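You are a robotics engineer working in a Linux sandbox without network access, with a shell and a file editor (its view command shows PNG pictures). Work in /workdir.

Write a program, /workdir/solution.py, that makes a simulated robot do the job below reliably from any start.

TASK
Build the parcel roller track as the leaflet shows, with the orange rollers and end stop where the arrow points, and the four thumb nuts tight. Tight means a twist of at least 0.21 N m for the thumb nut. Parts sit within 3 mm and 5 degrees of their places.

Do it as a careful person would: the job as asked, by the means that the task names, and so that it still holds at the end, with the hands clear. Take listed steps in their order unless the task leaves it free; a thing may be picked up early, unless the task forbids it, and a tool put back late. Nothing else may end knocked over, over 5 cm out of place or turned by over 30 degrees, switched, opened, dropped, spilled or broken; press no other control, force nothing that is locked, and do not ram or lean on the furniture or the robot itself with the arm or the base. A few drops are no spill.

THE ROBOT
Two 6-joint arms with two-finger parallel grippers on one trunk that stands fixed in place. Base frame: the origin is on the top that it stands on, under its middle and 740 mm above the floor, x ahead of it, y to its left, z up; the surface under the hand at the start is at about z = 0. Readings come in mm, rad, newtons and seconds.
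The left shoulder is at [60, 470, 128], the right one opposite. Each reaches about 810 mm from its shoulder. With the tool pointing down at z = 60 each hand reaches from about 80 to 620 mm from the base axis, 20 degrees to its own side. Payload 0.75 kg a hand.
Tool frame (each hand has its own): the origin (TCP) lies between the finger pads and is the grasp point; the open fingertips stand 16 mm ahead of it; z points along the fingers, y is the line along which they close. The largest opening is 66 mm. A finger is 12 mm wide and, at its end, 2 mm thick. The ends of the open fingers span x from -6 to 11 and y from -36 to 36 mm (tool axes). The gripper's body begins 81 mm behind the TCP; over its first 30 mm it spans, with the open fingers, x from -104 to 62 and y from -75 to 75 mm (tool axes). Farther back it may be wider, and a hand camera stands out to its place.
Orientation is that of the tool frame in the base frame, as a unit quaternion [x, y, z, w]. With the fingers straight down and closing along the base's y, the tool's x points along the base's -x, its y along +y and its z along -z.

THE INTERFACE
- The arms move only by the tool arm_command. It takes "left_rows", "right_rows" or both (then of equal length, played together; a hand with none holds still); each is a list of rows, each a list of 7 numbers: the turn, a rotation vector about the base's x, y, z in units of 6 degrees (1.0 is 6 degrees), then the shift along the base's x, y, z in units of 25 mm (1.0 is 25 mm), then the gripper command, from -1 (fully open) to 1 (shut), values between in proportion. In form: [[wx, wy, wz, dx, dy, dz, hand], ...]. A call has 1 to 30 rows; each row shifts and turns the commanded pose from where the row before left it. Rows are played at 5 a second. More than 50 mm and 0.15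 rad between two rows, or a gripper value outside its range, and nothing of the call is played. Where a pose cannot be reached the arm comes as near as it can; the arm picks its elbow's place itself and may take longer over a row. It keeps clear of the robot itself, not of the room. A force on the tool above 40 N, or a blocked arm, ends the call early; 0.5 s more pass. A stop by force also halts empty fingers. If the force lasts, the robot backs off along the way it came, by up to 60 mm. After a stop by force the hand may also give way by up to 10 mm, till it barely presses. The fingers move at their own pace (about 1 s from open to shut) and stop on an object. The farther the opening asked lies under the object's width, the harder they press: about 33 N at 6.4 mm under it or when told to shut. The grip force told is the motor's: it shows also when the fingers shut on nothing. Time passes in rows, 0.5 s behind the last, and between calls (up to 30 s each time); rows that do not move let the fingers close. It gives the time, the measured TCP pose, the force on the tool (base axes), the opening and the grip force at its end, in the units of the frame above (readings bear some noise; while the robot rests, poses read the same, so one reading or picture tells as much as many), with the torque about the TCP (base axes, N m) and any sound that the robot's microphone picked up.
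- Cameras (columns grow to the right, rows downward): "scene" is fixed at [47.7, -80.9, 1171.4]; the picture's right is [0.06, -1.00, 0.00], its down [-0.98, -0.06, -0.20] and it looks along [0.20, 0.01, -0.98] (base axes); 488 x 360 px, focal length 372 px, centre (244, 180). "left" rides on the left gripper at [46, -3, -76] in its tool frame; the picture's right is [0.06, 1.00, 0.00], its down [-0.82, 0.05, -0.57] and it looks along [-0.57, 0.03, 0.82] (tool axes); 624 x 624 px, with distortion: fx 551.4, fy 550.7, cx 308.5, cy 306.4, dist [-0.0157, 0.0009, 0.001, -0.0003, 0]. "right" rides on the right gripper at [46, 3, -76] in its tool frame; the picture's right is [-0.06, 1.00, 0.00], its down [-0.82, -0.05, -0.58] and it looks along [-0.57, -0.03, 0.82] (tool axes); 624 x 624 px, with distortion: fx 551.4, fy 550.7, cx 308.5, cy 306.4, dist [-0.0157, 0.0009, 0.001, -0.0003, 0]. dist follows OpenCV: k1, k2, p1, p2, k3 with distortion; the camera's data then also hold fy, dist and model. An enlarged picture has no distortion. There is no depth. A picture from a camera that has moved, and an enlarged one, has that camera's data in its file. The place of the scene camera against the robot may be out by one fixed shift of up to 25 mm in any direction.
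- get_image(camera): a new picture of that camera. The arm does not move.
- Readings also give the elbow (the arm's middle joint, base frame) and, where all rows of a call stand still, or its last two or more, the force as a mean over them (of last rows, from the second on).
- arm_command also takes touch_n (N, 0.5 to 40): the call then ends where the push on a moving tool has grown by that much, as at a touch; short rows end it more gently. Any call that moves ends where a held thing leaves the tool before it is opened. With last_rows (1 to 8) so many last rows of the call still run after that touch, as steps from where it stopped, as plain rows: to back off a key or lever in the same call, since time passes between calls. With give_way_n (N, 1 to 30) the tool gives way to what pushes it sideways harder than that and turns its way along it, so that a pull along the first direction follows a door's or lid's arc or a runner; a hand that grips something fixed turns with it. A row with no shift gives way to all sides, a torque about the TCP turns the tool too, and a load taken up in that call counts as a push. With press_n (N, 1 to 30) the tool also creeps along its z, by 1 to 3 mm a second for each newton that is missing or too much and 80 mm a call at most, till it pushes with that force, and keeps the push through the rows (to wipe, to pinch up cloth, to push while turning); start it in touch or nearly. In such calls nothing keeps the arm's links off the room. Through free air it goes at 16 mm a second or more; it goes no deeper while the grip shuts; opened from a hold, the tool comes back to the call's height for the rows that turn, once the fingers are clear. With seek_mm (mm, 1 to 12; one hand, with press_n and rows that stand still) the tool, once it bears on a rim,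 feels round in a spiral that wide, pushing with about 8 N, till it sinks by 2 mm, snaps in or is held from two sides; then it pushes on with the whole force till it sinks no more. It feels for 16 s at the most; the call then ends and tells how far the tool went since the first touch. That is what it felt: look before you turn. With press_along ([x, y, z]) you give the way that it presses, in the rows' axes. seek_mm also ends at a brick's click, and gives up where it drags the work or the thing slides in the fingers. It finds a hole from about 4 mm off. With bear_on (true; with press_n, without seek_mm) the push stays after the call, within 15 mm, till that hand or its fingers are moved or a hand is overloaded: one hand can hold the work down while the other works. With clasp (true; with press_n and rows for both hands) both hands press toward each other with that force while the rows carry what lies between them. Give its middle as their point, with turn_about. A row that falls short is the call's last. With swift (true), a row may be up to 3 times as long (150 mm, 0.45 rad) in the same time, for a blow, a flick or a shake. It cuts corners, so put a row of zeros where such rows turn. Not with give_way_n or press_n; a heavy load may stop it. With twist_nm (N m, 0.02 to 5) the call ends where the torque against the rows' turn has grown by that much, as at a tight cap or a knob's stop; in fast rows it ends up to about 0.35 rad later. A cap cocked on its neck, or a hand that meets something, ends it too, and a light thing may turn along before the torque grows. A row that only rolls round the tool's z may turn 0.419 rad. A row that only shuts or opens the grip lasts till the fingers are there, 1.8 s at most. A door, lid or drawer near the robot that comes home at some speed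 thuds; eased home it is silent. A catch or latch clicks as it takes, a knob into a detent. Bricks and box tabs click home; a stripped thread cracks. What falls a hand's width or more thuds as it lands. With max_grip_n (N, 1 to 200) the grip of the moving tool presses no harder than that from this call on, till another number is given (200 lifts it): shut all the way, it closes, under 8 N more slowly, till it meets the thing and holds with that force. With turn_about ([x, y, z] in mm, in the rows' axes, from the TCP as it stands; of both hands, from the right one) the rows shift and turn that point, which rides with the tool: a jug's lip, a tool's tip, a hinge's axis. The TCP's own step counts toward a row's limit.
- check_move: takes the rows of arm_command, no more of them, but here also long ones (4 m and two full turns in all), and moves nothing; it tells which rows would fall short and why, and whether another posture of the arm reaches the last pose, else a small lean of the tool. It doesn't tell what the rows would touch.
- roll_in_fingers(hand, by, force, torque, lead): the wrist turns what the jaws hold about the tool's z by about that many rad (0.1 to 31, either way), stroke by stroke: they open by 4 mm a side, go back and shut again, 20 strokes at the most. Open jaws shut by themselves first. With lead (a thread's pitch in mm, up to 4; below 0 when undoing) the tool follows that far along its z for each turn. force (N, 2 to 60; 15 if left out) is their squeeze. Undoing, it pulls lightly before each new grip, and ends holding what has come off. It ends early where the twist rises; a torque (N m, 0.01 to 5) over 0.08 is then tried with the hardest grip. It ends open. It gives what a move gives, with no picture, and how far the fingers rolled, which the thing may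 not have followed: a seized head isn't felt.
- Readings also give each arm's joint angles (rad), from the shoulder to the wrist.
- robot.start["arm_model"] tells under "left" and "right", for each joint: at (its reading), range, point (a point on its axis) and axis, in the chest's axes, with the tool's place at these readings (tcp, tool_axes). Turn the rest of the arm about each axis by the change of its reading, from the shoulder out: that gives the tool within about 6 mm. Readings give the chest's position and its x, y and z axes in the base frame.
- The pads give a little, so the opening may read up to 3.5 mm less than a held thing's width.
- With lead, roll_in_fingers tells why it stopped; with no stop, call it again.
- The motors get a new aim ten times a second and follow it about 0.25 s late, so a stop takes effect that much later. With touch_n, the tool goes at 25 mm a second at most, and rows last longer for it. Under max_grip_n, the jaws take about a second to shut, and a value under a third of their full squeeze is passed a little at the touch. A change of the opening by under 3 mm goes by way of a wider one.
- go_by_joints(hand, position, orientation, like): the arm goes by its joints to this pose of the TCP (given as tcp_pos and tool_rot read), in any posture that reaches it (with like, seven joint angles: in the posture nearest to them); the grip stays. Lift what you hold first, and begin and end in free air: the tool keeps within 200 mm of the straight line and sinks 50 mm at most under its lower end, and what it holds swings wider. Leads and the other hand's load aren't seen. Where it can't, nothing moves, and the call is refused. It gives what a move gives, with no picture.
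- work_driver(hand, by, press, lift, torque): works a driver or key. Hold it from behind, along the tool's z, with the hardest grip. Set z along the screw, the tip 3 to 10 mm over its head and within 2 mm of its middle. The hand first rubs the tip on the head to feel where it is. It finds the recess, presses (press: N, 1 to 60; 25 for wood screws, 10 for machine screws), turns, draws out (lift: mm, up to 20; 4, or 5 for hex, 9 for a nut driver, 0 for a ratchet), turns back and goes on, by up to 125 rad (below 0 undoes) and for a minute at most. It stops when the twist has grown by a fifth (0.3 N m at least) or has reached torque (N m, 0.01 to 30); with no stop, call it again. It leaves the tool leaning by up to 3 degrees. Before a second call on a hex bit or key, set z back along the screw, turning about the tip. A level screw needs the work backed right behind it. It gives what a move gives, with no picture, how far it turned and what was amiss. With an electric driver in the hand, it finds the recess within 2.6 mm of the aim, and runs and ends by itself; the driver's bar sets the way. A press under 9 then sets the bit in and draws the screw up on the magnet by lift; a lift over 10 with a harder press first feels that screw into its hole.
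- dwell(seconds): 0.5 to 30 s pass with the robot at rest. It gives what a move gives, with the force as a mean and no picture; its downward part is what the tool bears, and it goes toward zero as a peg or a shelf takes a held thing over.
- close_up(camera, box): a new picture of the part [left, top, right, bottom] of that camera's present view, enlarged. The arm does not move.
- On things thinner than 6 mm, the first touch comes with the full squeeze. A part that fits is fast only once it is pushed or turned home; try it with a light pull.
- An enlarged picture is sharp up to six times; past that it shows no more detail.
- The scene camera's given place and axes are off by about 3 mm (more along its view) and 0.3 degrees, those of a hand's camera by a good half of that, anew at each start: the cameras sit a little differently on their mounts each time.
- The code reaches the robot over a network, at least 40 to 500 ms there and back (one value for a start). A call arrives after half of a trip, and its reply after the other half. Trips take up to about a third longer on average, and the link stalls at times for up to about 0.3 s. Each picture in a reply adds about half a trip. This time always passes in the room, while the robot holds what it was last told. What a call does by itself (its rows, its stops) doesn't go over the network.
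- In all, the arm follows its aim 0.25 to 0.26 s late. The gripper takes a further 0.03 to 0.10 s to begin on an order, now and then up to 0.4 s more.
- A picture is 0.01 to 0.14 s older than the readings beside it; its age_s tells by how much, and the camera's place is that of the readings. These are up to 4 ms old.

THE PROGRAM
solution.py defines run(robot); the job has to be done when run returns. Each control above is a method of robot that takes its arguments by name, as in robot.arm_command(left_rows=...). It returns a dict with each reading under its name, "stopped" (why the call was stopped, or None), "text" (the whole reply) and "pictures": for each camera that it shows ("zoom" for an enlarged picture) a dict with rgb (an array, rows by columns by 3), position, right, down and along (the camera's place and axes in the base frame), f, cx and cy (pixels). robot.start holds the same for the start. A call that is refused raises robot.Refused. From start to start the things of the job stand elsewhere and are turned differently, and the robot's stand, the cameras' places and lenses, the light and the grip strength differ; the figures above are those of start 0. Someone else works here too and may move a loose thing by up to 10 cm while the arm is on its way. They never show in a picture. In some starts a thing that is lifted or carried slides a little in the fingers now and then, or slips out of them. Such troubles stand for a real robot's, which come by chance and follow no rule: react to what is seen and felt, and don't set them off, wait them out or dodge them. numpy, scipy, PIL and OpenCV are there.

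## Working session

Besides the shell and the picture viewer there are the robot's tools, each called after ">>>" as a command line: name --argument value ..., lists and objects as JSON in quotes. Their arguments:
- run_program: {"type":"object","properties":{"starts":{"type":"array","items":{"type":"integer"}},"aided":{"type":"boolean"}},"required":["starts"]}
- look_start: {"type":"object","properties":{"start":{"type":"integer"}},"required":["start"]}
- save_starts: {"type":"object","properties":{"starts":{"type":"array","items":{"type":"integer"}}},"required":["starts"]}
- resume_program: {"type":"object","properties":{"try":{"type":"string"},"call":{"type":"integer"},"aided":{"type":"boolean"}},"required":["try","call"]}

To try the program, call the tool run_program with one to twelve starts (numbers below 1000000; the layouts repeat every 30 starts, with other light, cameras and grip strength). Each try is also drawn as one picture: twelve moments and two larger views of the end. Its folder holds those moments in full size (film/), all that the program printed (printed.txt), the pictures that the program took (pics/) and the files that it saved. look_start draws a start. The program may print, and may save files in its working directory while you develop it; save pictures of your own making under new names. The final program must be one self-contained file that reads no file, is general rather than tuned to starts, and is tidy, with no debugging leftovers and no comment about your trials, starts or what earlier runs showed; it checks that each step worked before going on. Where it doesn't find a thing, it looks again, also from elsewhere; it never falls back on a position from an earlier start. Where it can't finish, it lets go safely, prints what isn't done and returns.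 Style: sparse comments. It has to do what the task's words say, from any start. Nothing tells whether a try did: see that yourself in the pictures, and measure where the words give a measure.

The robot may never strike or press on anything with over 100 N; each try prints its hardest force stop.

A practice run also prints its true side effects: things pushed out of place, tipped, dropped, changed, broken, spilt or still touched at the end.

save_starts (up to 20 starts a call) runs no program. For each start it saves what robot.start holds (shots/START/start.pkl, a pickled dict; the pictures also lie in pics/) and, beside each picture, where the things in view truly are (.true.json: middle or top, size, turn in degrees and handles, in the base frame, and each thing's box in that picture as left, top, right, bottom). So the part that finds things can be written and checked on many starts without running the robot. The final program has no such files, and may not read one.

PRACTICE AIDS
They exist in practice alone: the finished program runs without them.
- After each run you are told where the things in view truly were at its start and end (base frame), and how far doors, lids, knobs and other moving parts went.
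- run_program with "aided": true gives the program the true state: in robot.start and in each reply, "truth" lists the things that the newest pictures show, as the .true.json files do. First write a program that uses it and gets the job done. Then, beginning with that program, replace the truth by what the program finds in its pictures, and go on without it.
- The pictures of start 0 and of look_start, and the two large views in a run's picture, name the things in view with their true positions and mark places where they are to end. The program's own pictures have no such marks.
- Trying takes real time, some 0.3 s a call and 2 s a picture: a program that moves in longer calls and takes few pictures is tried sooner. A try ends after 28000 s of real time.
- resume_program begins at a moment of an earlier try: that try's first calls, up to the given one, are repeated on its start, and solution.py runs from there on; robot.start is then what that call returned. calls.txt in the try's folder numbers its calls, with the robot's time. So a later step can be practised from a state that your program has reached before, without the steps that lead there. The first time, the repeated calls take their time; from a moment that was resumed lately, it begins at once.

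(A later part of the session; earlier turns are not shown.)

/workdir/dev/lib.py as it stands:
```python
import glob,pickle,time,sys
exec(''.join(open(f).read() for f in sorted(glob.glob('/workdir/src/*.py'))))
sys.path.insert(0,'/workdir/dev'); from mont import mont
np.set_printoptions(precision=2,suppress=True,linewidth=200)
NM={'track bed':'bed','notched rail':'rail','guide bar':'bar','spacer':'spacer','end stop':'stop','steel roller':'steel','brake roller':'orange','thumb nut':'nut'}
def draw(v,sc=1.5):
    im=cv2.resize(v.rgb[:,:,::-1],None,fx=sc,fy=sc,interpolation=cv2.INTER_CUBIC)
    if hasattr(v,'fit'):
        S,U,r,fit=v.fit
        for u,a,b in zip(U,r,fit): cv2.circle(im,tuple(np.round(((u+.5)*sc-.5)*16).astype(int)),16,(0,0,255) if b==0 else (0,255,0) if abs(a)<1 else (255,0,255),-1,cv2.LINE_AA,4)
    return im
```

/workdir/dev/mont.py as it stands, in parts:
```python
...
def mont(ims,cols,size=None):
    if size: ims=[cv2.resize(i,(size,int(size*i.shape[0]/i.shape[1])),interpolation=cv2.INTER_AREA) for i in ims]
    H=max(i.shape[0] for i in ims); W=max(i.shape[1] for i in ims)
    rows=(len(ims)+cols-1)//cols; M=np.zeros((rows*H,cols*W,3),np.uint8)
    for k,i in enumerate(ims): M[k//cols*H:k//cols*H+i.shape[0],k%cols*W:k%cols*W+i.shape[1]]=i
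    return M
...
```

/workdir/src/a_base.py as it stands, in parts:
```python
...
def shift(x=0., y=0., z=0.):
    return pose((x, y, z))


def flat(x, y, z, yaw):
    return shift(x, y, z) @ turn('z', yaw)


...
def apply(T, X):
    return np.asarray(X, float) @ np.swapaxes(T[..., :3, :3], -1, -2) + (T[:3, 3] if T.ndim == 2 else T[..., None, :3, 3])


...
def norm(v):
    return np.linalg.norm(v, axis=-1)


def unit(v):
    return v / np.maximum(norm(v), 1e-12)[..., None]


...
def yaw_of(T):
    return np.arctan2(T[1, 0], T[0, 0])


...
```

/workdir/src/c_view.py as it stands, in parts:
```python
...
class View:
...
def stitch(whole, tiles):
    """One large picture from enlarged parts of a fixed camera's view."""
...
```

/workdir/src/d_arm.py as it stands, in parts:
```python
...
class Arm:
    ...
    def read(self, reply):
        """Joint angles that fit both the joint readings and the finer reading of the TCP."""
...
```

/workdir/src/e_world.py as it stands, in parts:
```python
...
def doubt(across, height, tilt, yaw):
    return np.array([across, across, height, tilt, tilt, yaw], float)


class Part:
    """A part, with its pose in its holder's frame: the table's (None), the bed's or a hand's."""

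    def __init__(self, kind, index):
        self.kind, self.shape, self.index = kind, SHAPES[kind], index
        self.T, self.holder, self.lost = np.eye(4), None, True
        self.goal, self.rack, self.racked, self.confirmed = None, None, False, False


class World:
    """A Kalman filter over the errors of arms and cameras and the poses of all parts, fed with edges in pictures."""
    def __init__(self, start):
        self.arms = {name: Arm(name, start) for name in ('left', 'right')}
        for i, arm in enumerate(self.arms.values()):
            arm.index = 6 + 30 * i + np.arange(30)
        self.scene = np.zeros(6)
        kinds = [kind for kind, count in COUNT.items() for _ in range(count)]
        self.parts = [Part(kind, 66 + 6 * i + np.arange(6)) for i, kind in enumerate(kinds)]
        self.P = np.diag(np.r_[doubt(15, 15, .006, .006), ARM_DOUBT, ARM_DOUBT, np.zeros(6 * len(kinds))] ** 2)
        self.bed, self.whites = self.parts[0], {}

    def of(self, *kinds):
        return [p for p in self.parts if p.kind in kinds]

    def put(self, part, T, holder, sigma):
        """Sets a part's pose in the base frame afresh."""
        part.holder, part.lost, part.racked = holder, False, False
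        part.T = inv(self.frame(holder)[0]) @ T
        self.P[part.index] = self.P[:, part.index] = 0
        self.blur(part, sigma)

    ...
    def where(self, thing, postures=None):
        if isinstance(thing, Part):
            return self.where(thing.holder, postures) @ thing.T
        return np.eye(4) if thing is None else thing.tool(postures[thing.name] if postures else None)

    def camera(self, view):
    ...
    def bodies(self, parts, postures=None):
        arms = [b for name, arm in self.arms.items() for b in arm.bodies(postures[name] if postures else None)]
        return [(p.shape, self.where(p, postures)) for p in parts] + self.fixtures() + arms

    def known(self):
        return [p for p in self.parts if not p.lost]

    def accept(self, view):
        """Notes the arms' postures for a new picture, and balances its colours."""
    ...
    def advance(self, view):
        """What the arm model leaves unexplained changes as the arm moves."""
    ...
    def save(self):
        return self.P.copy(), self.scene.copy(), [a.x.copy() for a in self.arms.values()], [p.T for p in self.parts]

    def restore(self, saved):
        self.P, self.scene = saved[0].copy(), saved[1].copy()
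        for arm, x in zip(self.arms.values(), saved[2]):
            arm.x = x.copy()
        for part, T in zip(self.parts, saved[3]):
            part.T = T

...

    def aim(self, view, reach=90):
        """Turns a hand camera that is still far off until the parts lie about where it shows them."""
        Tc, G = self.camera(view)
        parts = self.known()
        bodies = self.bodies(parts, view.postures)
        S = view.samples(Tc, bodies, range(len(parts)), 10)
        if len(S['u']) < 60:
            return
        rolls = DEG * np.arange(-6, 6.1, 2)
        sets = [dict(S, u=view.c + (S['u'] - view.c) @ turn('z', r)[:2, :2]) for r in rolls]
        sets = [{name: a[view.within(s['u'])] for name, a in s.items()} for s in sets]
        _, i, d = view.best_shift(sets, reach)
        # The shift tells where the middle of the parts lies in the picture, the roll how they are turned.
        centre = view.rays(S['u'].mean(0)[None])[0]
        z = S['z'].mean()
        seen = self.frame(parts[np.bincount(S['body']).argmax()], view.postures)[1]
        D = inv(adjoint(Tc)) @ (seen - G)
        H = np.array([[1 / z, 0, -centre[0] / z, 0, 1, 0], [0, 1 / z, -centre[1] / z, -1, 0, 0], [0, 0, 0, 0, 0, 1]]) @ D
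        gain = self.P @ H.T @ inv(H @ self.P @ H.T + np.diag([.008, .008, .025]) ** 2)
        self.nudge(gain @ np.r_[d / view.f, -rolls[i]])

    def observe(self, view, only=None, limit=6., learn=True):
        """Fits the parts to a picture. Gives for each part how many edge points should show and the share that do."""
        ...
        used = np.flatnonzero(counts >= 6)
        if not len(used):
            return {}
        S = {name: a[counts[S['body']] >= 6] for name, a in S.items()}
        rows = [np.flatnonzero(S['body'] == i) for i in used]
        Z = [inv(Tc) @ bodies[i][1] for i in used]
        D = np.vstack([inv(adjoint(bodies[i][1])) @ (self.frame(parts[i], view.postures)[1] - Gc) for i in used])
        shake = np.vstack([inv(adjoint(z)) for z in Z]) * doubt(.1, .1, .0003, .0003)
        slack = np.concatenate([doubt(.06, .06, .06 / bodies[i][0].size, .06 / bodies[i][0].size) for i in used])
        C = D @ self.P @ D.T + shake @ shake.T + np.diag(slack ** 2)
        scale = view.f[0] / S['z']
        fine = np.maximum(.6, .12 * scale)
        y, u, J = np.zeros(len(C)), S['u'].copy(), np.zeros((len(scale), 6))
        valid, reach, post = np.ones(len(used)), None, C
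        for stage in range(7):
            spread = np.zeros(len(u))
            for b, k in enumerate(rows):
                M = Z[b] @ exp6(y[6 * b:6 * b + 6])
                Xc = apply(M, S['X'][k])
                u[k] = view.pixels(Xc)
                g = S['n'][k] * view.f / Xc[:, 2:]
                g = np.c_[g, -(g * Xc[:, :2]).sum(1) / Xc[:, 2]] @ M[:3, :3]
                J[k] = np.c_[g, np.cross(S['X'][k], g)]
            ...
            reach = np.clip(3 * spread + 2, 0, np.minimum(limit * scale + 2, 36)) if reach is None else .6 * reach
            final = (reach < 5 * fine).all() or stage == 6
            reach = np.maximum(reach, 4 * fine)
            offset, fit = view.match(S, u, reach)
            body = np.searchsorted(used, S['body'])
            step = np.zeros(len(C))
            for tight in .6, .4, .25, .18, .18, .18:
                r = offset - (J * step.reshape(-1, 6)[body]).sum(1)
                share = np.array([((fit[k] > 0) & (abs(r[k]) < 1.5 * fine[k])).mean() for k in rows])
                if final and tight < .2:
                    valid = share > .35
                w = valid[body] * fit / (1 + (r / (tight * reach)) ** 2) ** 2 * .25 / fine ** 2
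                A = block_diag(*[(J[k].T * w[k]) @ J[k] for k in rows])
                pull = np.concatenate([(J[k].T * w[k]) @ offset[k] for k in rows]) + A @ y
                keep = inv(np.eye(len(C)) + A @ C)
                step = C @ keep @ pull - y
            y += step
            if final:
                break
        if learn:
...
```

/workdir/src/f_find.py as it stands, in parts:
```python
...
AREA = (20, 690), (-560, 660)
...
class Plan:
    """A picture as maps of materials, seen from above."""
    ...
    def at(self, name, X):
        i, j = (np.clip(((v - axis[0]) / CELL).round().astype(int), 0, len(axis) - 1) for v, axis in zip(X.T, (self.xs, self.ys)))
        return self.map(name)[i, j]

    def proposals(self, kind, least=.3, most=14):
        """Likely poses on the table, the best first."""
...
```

View /workdir/view/a.png

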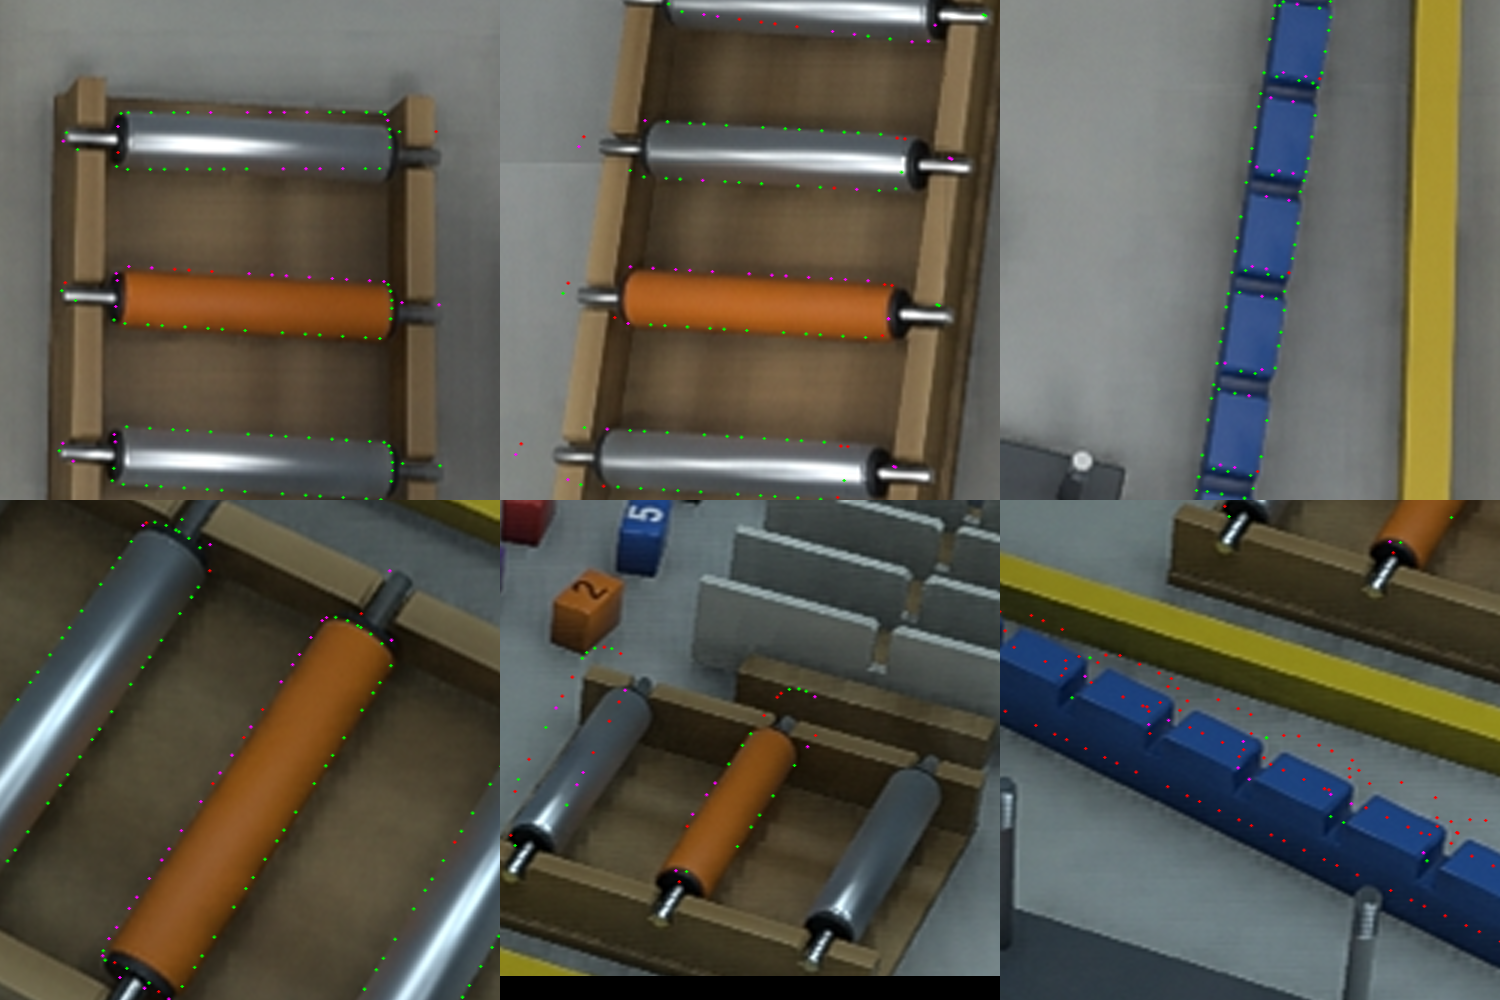

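```bash
cd /workdir; python3 - <<'E'
s=open('src/e_world.py').read()
old=s[s.index("                share = np.array([((fit"):s.index("                w = valid[body]")]
s=s.replace(old,"""                share = np.array([agreement(J[k], (fit[k] > 0) & (abs(r[k]) < 1.5 * fine[k])) for k in rows])
                if final and tight < .2:
                    valid = share > .4
""")
s=s.replace('''class Part:
''','''def agreement(J, matched):
    """The share of edge points that match, along or across the part, whichever is worse."""
    w = unit(J[:, :3])[:, :2] ** 2
    return ((matched @ w + 3 * matched.mean()) / (w.sum(0) + 3)).min()


class Part:
''')
s=s.replace("""    def aim(self, view""","""    def acquire(self, view, part, T):
        \"\"\"Fits a part that lies on the table near T; gives how well it fits.\"\"\"
        tries = []
        for x, y in (0, 0), (8, 0), (-8, 0), (0, 7), (0, -7), (18, 0), (-18, 0), (8, 7), (8, -7), (-8, 7), (-8, -7):
            self.lay(part, T @ shift(x, y))
            tries.append((self.observe(view, [part], learn=False).get(part, (0, 0))[1], x, y))
            if tries[-1][0] > .8 or part.kind in ROUND:
                break
        share, x, y = max(tries)
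        self.lay(part, T @ shift(x, y) if share > .55 else T)
        if share > .55:
            self.observe(view, [part])
        return share

    def lay(self, part, T):
        self.put(part, T, None, doubt(40, .3, .003, .1))
        part.racked = part.kind in ROLLERS and T[2, 3] > 20

    def aim(self, view""")
open('src/e_world.py','w').write(s)
s=open('src/f_find.py').read()
s+='''

def discover(world, view, area=AREA):
    """Looks in a picture for the parts that are missing."""
    plan = Plan(view, world.camera(view)[0], area)
    beside = [[x, y, 0] for x in range(-40, 41, 10) for y in (-20, -17, 17, 20)]
    for kind in COUNT:
        missing = [p for p in world.of(kind) if p.lost]
        for T, score in plan.proposals(kind) if missing else ():
            racked = kind in ROLLERS and plan.at('wood', apply(T, beside)[:, :2]).mean() > .3
            T = T @ shift(z=RACK_HEIGHT if racked else 10 * (kind in ROLLERS))
            skin = apply(T, SHAPES[kind].skin)
            inside = [apply(inv(world.where(p)), skin) for p in world.known()]
            if score < .5 or any(((X > p.shape.lo - 3) & (X < p.shape.hi + 3)).all(1).mean() > .1 for X, p in zip(inside, world.known())):
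                continue
            part = min(missing, key=lambda p: norm(p.T[:2, 3] - T[:2, 3]))
            saved = world.save()
            share = world.acquire(view, part, T)
            if share > .66 or score > .8 and (racked or kind not in ROLLERS + ROUND):
                missing.remove(part)
                if not missing:
                    break
            else:
                world.restore(saved)
                part.lost = True
'''
open('src/f_find.py','w').write(s)
E
cat > dev/t2.py <<'E'
exec(open('/workdir/dev/lib.py').read())
def errs(W,tr):
    out={}
    for p in W.known():
        T=W.where(p); c=T[:3,3]+[0,0,0]
        d=[np.array(x['centre'][:2])-T[:2,3] for x in tr if NM[x['name']]==p.kind]
        if d:
            e=min(d,key=norm)
            if norm(e)<45: out[p]=e
    return out
ims=[]
for n in eval(sys.argv[1]):
    D=pickle.load(open('runs/009_start%d/log.pkl'%n,'rb')); L=D['log']; W=World(D['start'])
    for a in W.arms.values(): a.read(L[0]['read'])
    t=time.time(); v=W.accept(stitch(L[0]['pic'],[l['pic'] for l in L if l['tag']=='tile'])); discover(W,v)
    R=W.observe(v,learn=False)
    print(n,'%.1fs'%(time.time()-t),'lost',[p.kind for p in W.parts if p.lost],' '.join('%s%.2f'%(p.kind[:2],s) for p,(m,s) in R.items()))
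    tr=list(D['start']['truth'])
    for l in L:
        if l['cam']=='scene': continue
        tr+=l['truth'] or []
    H=[l for l in L if l['cam']!='scene']
    for k,l in enumerate(H):
        t=time.time()
        for a in W.arms.values(): a.read(l['read'])
        v=W.accept(View(l['cam'],l['pic']))
        if k==0 or l['cam']!=H[k-1]['cam']: W.aim(v)
        R=W.observe(v,limit=12); E=np.array(list(errs(W,tr).values()))
        print('   ',l['cam'][0],'%.1fs'%(time.time()-t),'n%d sh%.2f'%(sum(m for m,s in R.values()),sum(m*s for m,s in R.values())/max(1,sum(m for m,s in R.values()))),' '.join('%s%.2f'%(p.kind[:2],s) for p,(m,s) in R.items() if s<.7),'| err',E.mean(0),E.std(0))
        ims.append(draw(v,1))
cv2.imwrite('view/a.png',mont(ims[:12],4,480))
E
python3 dev/t2.py "[0,13]"
```

```text
0 7.2s lost [] be0.94 ra0.71 ra0.59 ba0.73 ba0.83 st0.91 or0.49 or0.44 st0.86 st0.73 st0.62 st0.75 st0.61 nu0.90 nu0.89 nu0.82 nu0.79 sp0.93 sp0.90
    l 0.3s n875 sh0.80 ra0.59 | err [-4.37  2.56] [2.09 1.14]
    l 0.2s n612 sh0.62 be0.57 sp0.70 | err [-2.26  3.16] [2.59 1.28]
    l 0.1s n664 sh0.77 be0.58 | err [-2.02  2.53] [2.64 1.13]
    l 0.2s n693 sh0.52 be0.47 ra0.51 ba0.55 or0.54 st0.59 st0.48 st0.40 nu0.67 | err [-1.29  1.77] [0.39 0.53]
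    l 0.1s n624 sh0.87  | err [-1.7   1.58] [0.39 0.51]
    r 0.3s n1103 sh0.81 ra0.54 | err [-1.88  1.99] [0.41 0.53]
    r 0.2s n566 sh0.69 be0.67 nu0.45 | err [-0.91  3.49] [0.44 0.54]
    r 0.1s n658 sh0.83 nu0.67 | err [-1.09  3.05] [0.39 0.53]
    r 0.2s n702 sh0.69 be0.56 ra0.63 or0.68 st0.41 | err [-0.38  3.25] [0.58 0.39]
    r 0.1s n357 sh0.89 ra0.54 | err [-0.94  3.22] [0.41 0.37]
13 7.9s lost ['spacer'] be0.68 ra0.81 ra0.82 ba1.00 ba0.98 st0.93 or0.52 or0.67 st0.82 st0.83 st0.59 st0.70 st0.67 nu0.73 nu0.75 nu0.72 nu0.75 sp0.95
    l 0.4s n1126 sh0.79 ra0.52 ba0.00 or0.38 st0.67 st0.59 nu0.68 nu0.69 | err [-15.9   -5.27] [1.42 3.11]
    l 0.2s n626 sh0.86  | err [-13.19  -3.85] [2.34 3.23]
    l 0.1s n652 sh0.57 be0.55 nu0.26 | err [-11.06  -5.69] [2.73 3.51]
    l 0.1s n672 sh0.77 be0.39 st0.34 nu0.69 | err [-10.67  -5.23] [2.93 3.46]
    l 0.2s n765 sh0.71 be0.54 ba0.63 or0.41 st0.56 st0.64 | err [-9.72 -5.02] [2.27 3.49]
    l 0.1s n685 sh0.77 or0.18 | err [-9.77 -4.29] [2.31 3.5 ]
    r 0.3s n1003 sh0.83 ra0.66 ra0.34 or0.45 | err [-7.7  -2.76] [1.2  3.45]
    r 0.2s n739 sh0.78 nu0.66 | err [-5.52 -1.28] [0.47 3.43]
    r 0.2s n572 sh0.76  | err [-4.45  0.04] [0.84 3.44]
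    r 0.1s n579 sh0.85 nu0.63 | err [-3.05  0.1 ] [1.68 3.42]
    r 0.1s n682 sh0.71 be0.65 ra0.52 or0.69 nu0.52 | err [-3.37  0.26] [1.5  3.43]
    r 0.1s n723 sh0.77 st0.50 | err [-3.68  0.33] [1.36 3.55]
```

View /workdir/view/a.png

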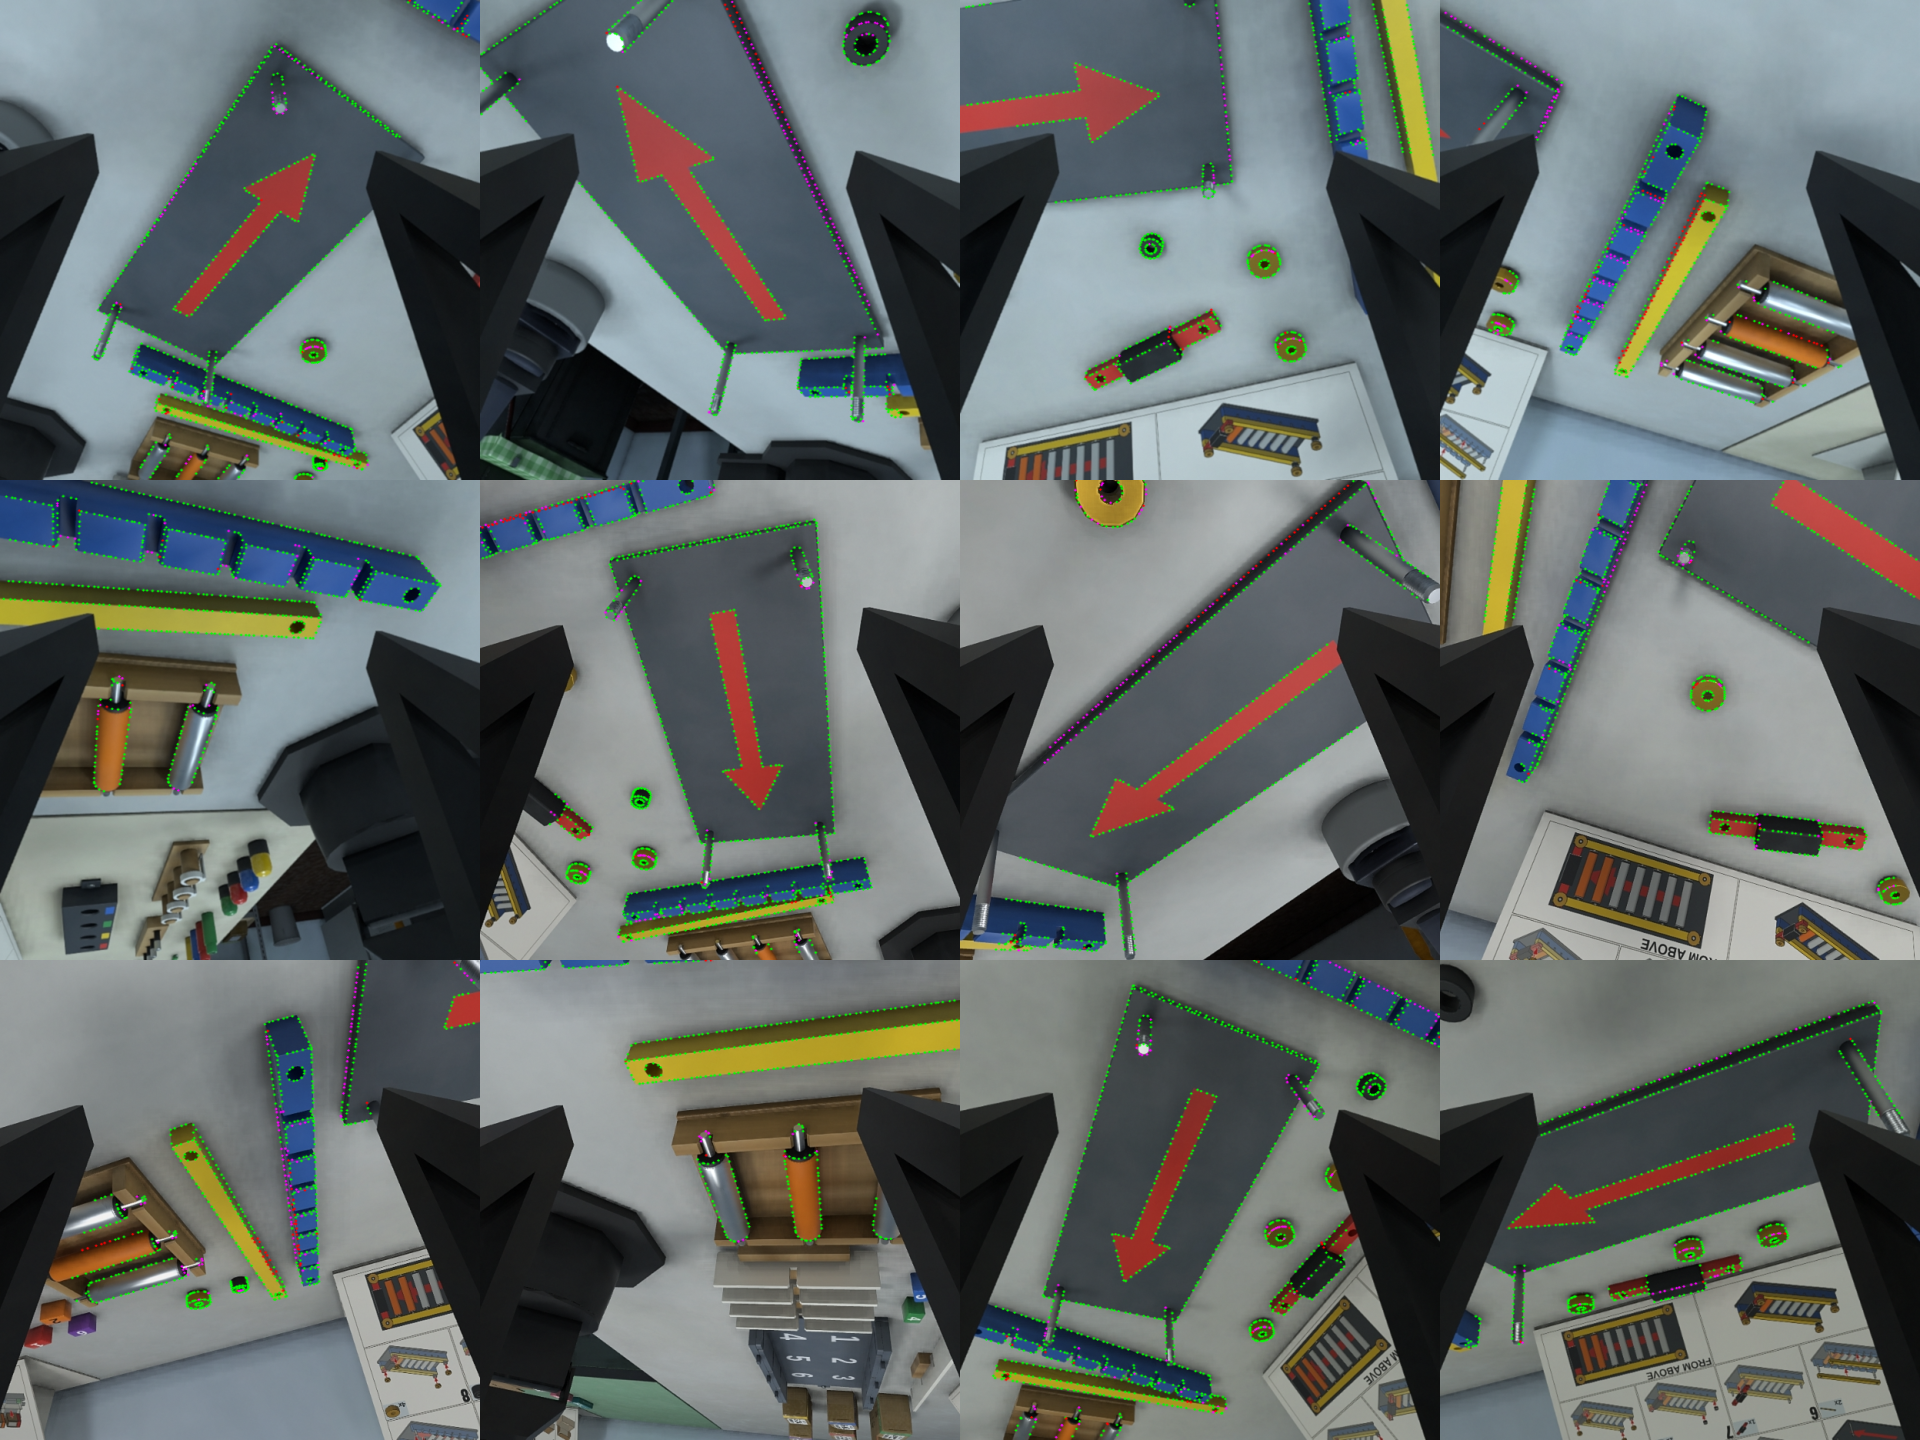

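```bash
cd /workdir; python3 - <<'E'
s=open('src/e_world.py').read()
s=s.replace("""        slack = np.concatenate([doubt(.06, .06, .06 / bodies[i][0].size, .06 / bodies[i][0].size) for i in used])
        C = D @ self.P @ D.T + shake @ shake.T + np.diag(slack ** 2)
        scale = view.f[0] / S['z']
""","""        scale = view.f[0] / S['z']
        slack = np.concatenate([(.05 + .2 / scale[k].mean()) * doubt(1, 1, 1 / parts[i].shape.size, 1 / parts[i].shape.size)
                                for i, k in zip(used, rows)])
        C = D @ self.P @ D.T + shake @ shake.T + np.diag(slack ** 2)
""")
s=s.replace("""        self.P = np.diag(np.r_[doubt(15, 15, .006, .006), ARM_DOUBT, ARM_DOUBT, np.zeros(6 * len(kinds))] ** 2)
        self.bed, self.whites = self.parts[0], {}
""","""        self.bed, self.whites = self.parts[0], {}
        self.forget()

    def forget(self):
        \"\"\"Keeps the estimates, but doubts them as much as at first.\"\"\"
        self.P = np.diag(np.r_[doubt(15, 15, .006, .006), ARM_DOUBT, ARM_DOUBT, np.zeros(6 * len(self.parts))] ** 2)
        for p in self.known():
            self.lay(p, flat(*p.T[:3, 3], yaw_of(p.T)))
""")
s=s.replace("""        self.put(part, T, None, doubt(40, .3, .003, .1))
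        part.racked = part.kind in ROLLERS and T[2, 3] > 20
""","""        racked = part.kind in ROLLERS and T[2, 3] > 17
        height = RACK_HEIGHT if racked else 10 * (part.kind in ROLLERS)
        self.put(part, flat(*T[:2, 3], height, yaw_of(T)), None, doubt(40, .3 if racked else .05, .04 / part.shape.size, .1))
        part.racked = racked
""")
s=s.replace("self.lay(p, flat(*p.T[:3, 3], yaw_of(p.T)))","self.lay(p, p.T)")
open('src/e_world.py','w').write(s)
E
cat > dev/t2.py <<'E'
exec(open('/workdir/dev/lib.py').read())
def errs(W,tr):
    out={}
    for p in W.known():
        T=W.where(p)
        d=[np.array(x['centre'][:2])-T[:2,3] for x in tr if NM[x['name']]==p.kind]
        if d:
            e=min(d,key=norm)
            if norm(e)<45: out[p]=e
    return out
def sh(R): return sum(m*s for m,s in R.values())/max(1,sum(m for m,s in R.values()))
ims=[];ALL=[]
for n in eval(sys.argv[1]):
    D=pickle.load(open('runs/009_start%d/log.pkl'%n,'rb')); L=D['log']; W=World(D['start'])
    for a in W.arms.values(): a.read(L[0]['read'])
    t=time.time(); v0=W.accept(stitch(L[0]['pic'],[l['pic'] for l in L if l['tag']=='tile'])); discover(W,v0)
    tr=list(D['start']['truth'])
    H=[l for l in L if l['cam']!='scene']
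    for l in H: tr+=l['truth'] or []
    V=[]; out=[]
    for k,l in enumerate(H):
        for a in W.arms.values(): a.read(l['read'])
        v=W.accept(View(l['cam'],l['pic'])); V.append(v)
        if k==0 or l['cam']!=H[k-1]['cam']: W.aim(v)
        R=W.observe(v,limit=12); out.append(sh(R))
    print(n,'lost',[p.kind for p in W.parts if p.lost],np.array(out))
    for it in range(2):
        W.forget(); out=[]
        for v in V+[v0]:
            W.advance(v); R=W.observe(v,limit=3); out.append(sh(R))
            if it==1:
                ims.append(draw(v,1)); S,u,r,fit=v.fit; parts=W.known()
                if v is not v0: ALL+=[(parts[b].kind,*X,i,o,rr/(v.f[0]/z),rr,f) for b,X,i,o,z,rr,f in zip(S['body'],S['X'],S['inner'],S['outer'],S['z'],r,fit)]
        E=np.array(list(errs(W,tr).values())); print('   ',np.array(out),'| err',E.mean(0),E.std(0))
pickle.dump(ALL,open('/tmp/all.pkl','wb'))
cv2.imwrite('view/a.png',mont(ims[:6],3))
E
python3 dev/t2.py "[0,1,3,6,11,13,19,23,26,28]"; cat > dev/t4.py <<'E'
import pickle,numpy as np,collections
A=pickle.load(open('/tmp/all.pkl','rb')); G=collections.defaultdict(list)
N='TABLE GREY RED BLUE YELLOW BLACK STEEL ORANGE WOOD BRASS ROBOT HOLE'.split()
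for k,x,y,z,i,o,mm,px,f in A:
    key=(k,N[i],N[o],'' if k in('steel','orange') else int(round(z/4)*4) if k!='bed' else ('lo' if z<3 else 'top' if z<10.6 else 'stud' if z<74 else 'tip'))
    G[key].append((mm,px,f))
for k in sorted(G,key=str):
    a=np.array(G[k])
    if len(a)>150:
        g=a[a[:,2]>0]; print(k,len(a),'found %.2f'%(len(g)/len(a)),'mm %.2f px %.2f mad %.2f'%(np.median(g[:,0]),np.median(g[:,1]),np.median(abs(g[:,1]-np.median(g[:,1])))))
E
python3 dev/t4.py
```

```text
0 lost [] [0.81 0.61 0.77 0.5  0.86 0.83 0.69 0.84 0.7  0.91]
    [0.84 0.6  0.74 0.58 0.87 0.85 0.69 0.84 0.72 0.93 0.76] | err [-0.9   2.93] [0.75 0.71]
    [0.83 0.6  0.74 0.58 0.87 0.85 0.69 0.84 0.72 0.93 0.76] | err [-0.97  2.94] [0.75 0.72]
1 lost [] [0.86 0.65 0.81 0.77 0.77 0.67 0.81 0.72]
    [0.84 0.67 0.8  0.86 0.78 0.68 0.79 0.72 0.76] | err [1.82 0.79] [1.89 1.12]
    [0.84 0.67 0.8  0.86 0.78 0.68 0.79 0.72 0.75] | err [1.78 0.76] [1.88 1.26]
3 lost [] [0.8  0.61 0.83 0.81 0.83 0.83 0.59 0.87 0.7  0.79]
    [0.83 0.6  0.8  0.82 0.83 0.84 0.58 0.88 0.76 0.79 0.78] | err [-3.51 -5.1 ] [1.45 0.41]
    [0.83 0.6  0.72 0.76 0.63 0.83 0.56 0.88 0.77 0.79 0.79] | err [-3.44 -4.94] [1.5  0.45]
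6 lost [] [0.77 0.83 0.65 0.81 0.81 0.78 0.85 0.79 0.66 0.8  0.64 0.7 ]
    [0.8  0.8  0.73 0.81 0.82 0.8  0.84 0.79 0.68 0.79 0.68 0.72 0.8 ] | err [ 0.71 -1.29] [1.84 2.9 ]
    [0.8  0.8  0.73 0.8  0.82 0.77 0.84 0.79 0.67 0.79 0.68 0.72 0.8 ] | err [ 0.67 -2.07] [1.84 6.16]
11 lost ['spacer'] [0.85 0.77 0.65 0.85 0.74 0.85 0.82 0.76 0.71 0.79 0.62 0.79]
    [0.84 0.76 0.66 0.83 0.74 0.84 0.8  0.76 0.64 0.79 0.62 0.8  0.79] | err [2.55 0.51] [0.41 0.29]
    [0.84 0.76 0.66 0.83 0.74 0.84 0.8  0.76 0.64 0.81 0.6  0.81 0.79] | err [2.64 0.53] [0.42 0.29]
13 lost ['spacer'] [0.79 0.85 0.56 0.84 0.79 0.78 0.82 0.77 0.74 0.85 0.68 0.77]
    [0.84 0.82 0.56 0.86 0.79 0.81 0.85 0.77 0.77 0.85 0.67 0.78 0.76] | err [-3.2  -0.01] [1.43 2.4 ]
    [0.84 0.82 0.56 0.86 0.79 0.81 0.85 0.77 0.76 0.85 0.66 0.77 0.76] | err [-3.18 -0.04] [1.41 2.38]
19 lost [] [0.66 0.83 0.61 0.67 0.64 0.79 0.85 0.8  0.71 0.84 0.61 0.73]
    [0.83 0.84 0.65 0.66 0.64 0.8  0.84 0.79 0.71 0.82 0.68 0.88 0.78] | err [ 5.17 -1.09] [2.7  0.89]
    [0.84 0.84 0.65 0.66 0.62 0.78 0.83 0.79 0.71 0.81 0.68 0.88 0.78] | err [ 5.19 -0.98] [2.7  0.89]
23 lost [] [0.87 0.68 0.83 0.91 0.84 0.75 0.86 0.65]
    [0.89 0.66 0.84 0.91 0.84 0.74 0.87 0.67 0.76] | err [-3.27 -2.22] [3.59 2.07]
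    [0.9  0.67 0.86 0.9  0.83 0.73 0.87 0.67 0.76] | err [-3.15 -2.04] [3.61 2.11]
26 lost [] [0.64 0.82 0.67 0.88 0.64 0.78 0.78 0.71 0.62 0.86 0.71 0.71]
    [0.74 0.8  0.69 0.81 0.81 0.89 0.73 0.77 0.67 0.86 0.71 0.74 0.73] | err [ 0.28 -0.29] [2.56 0.94]
    [0.75 0.8  0.69 0.8  0.8  0.89 0.71 0.76 0.67 0.86 0.72 0.73 0.72] | err [ 0.24 -0.2 ] [2.53 0.94]
28 lost ['orange'] [0.89 0.59 0.8  0.78 0.85 0.57 0.83 0.85]
    [0.89 0.6  0.79 0.82 0.86 0.59 0.84 0.85 0.8 ] | err [ 4.05 -2.54] [0.64 0.98]
    [0.89 0.61 0.79 0.83 0.86 0.6  0.83 0.85 0.82] | err [ 4.05 -2.53] [0.65 1.  ]
('bar', 'HOLE', 'YELLOW', 16) 494 found 0.97 mm -0.00 px -0.00 mad 0.15
('bar', 'YELLOW', 'TABLE', 0) 2692 found 0.92 mm -0.04 px -0.08 mad 0.07
('bar', 'YELLOW', 'TABLE', 16) 2981 found 0.99 mm 0.00 px 0.01 mad 0.06
('bar', 'YELLOW', 'WOOD', 16) 225 found 1.00 mm 0.24 px 0.25 mad 0.13
('bar', 'YELLOW', 'YELLOW', 16) 3149 found 0.88 mm 0.04 px 0.08 mad 0.06
('bed', 'GREY', 'GREY', 'top') 3207 found 1.00 mm -0.16 px -0.33 mad 0.36
('bed', 'GREY', 'TABLE', 'lo') 3927 found 0.75 mm 0.05 px 0.09 mad 0.24
('bed', 'GREY', 'TABLE', 'top') 5409 found 1.00 mm 0.02 px 0.03 mad 0.08
('bed', 'RED', 'GREY', 'top') 6785 found 1.00 mm -0.00 px -0.01 mad 0.10
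('bed', 'STEEL', 'BLUE', 'stud') 393 found 0.94 mm 0.01 px 0.02 mad 0.31
('bed', 'STEEL', 'GREY', 'stud') 1804 found 0.96 mm -0.03 px -0.07 mad 0.22
('bed', 'STEEL', 'GREY', 'tip') 204 found 0.88 mm -0.74 px -1.66 mad 0.45
('bed', 'STEEL', 'GREY', 'top') 574 found 0.98 mm -0.27 px -0.45 mad 0.48
('bed', 'STEEL', 'STEEL', 'tip') 457 found 0.98 mm 0.01 px 0.05 mad 0.56
('bed', 'STEEL', 'TABLE', 'stud') 1372 found 1.00 mm -0.14 px -0.21 mad 0.18
('bed', 'STEEL', 'TABLE', 'tip') 266 found 1.00 mm -0.07 px -0.13 mad 0.67
('nut', 'BRASS', 'BRASS', 16) 1285 found 0.85 mm 0.51 px 0.75 mad 0.48
('nut', 'BRASS', 'TABLE', 12) 303 found 1.00 mm -0.07 px -0.09 mad 0.14
('nut', 'BRASS', 'TABLE', 16) 1728 found 1.00 mm -0.05 px -0.06 mad 0.11
('nut', 'BRASS', 'TABLE', 4) 1701 found 0.96 mm -0.03 px -0.05 mad 0.17
('nut', 'BRASS', 'TABLE', 8) 285 found 1.00 mm -0.16 px -0.19 mad 0.19
('nut', 'HOLE', 'BRASS', 16) 1221 found 0.99 mm -0.22 px -0.30 mad 0.33
('orange', 'ORANGE', 'WOOD', '') 1116 found 0.87 mm -0.03 px -0.05 mad 0.15
('orange', 'STEEL', 'WOOD', '') 214 found 0.93 mm -0.30 px -0.51 mad 0.57
('rail', 'BLUE', 'BLUE', 20) 681 found 0.93 mm 0.18 px 0.32 mad 0.41
('rail', 'BLUE', 'BLUE', 24) 253 found 0.90 mm 0.12 px 0.18 mad 0.28
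('rail', 'BLUE', 'BLUE', 28) 7845 found 0.90 mm -0.03 px -0.06 mad 0.25
('rail', 'BLUE', 'TABLE', 0) 3630 found 0.98 mm -0.02 px -0.04 mad 0.09
('rail', 'BLUE', 'TABLE', 20) 415 found 1.00 mm -0.25 px -0.45 mad 0.38
('rail', 'BLUE', 'TABLE', 24) 282 found 1.00 mm -0.09 px -0.17 mad 0.12
('rail', 'BLUE', 'TABLE', 28) 4249 found 1.00 mm -0.03 px -0.07 mad 0.08
('rail', 'BLUE', 'YELLOW', 28) 680 found 0.99 mm 0.12 px 0.13 mad 0.18
('rail', 'HOLE', 'BLUE', 32) 686 found 0.97 mm -0.12 px -0.23 mad 0.15
('spacer', 'BLACK', 'BLACK', 12) 509 found 0.94 mm -0.02 px -0.03 mad 0.21
('spacer', 'BLACK', 'TABLE', 0) 765 found 0.99 mm -0.04 px -0.06 mad 0.11
('spacer', 'BLACK', 'TABLE', 12) 827 found 0.97 mm -0.05 px -0.08 mad 0.07
('spacer', 'BLACK', 'TABLE', 4) 195 found 0.95 mm -0.12 px -0.17 mad 0.13
('spacer', 'HOLE', 'BLACK', 12) 727 found 0.92 mm -0.11 px -0.16 mad 0.18
('steel', 'BLACK', 'BLACK', '') 194 found 0.86 mm 0.01 px 0.03 mad 0.12
('steel', 'BLACK', 'WOOD', '') 210 found 0.97 mm -0.24 px -0.34 mad 0.37
('steel', 'STEEL', 'TABLE', '') 424 found 0.98 mm 0.01 px 0.02 mad 0.10
('steel', 'STEEL', 'WOOD', '') 2401 found 0.98 mm 0.00 px 0.00 mad 0.13
('stop', 'BLACK', 'BLACK', 24) 459 found 0.97 mm 0.30 px 0.42 mad 0.38
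('stop', 'BLACK', 'TABLE', 0) 308 found 0.94 mm -0.56 px -0.74 mad 0.16
('stop', 'BLACK', 'TABLE', 24) 420 found 1.00 mm -0.04 px -0.05 mad 0.09
('stop', 'HOLE', 'RED', 12) 340 found 0.99 mm -0.08 px -0.11 mad 0.14
('stop', 'RED', 'RED', 12) 546 found 0.93 mm 0.20 px 0.27 mad 0.11
('stop', 'RED', 'TABLE', 0) 432 found 0.99 mm -0.20 px -0.27 mad 0.13
('stop', 'RED', 'TABLE', 12) 620 found 1.00 mm -0.00 px -0.00 mad 0.09
```

```bash
cd /workdir; sed -i 's/^cv2.imwrite.*$/pickle.dump((W,V),open("\/tmp\/wv.pkl","wb"))/' dev/t2.py; python3 dev/t2.py "[0]" >/dev/null; cat > dev/t5.py <<'E'
exec(open('/workdir/dev/lib.py').read())
W,V=pickle.load(open('/tmp/wv.pkl','rb'))
c=[]
for k,(x,y) in ((1,(380,20)),(1,(100,0)),(6,(440,0)),(3,(0,20)),(3,(230,130)),(6,(200,120))):
    c.append(draw(V[k],3)[3*y:3*y+540,3*x:3*x+540])
cv2.imwrite('view/a.png',mont(c,3))
E
python3 dev/t5.py
```

```text
(no output)
```

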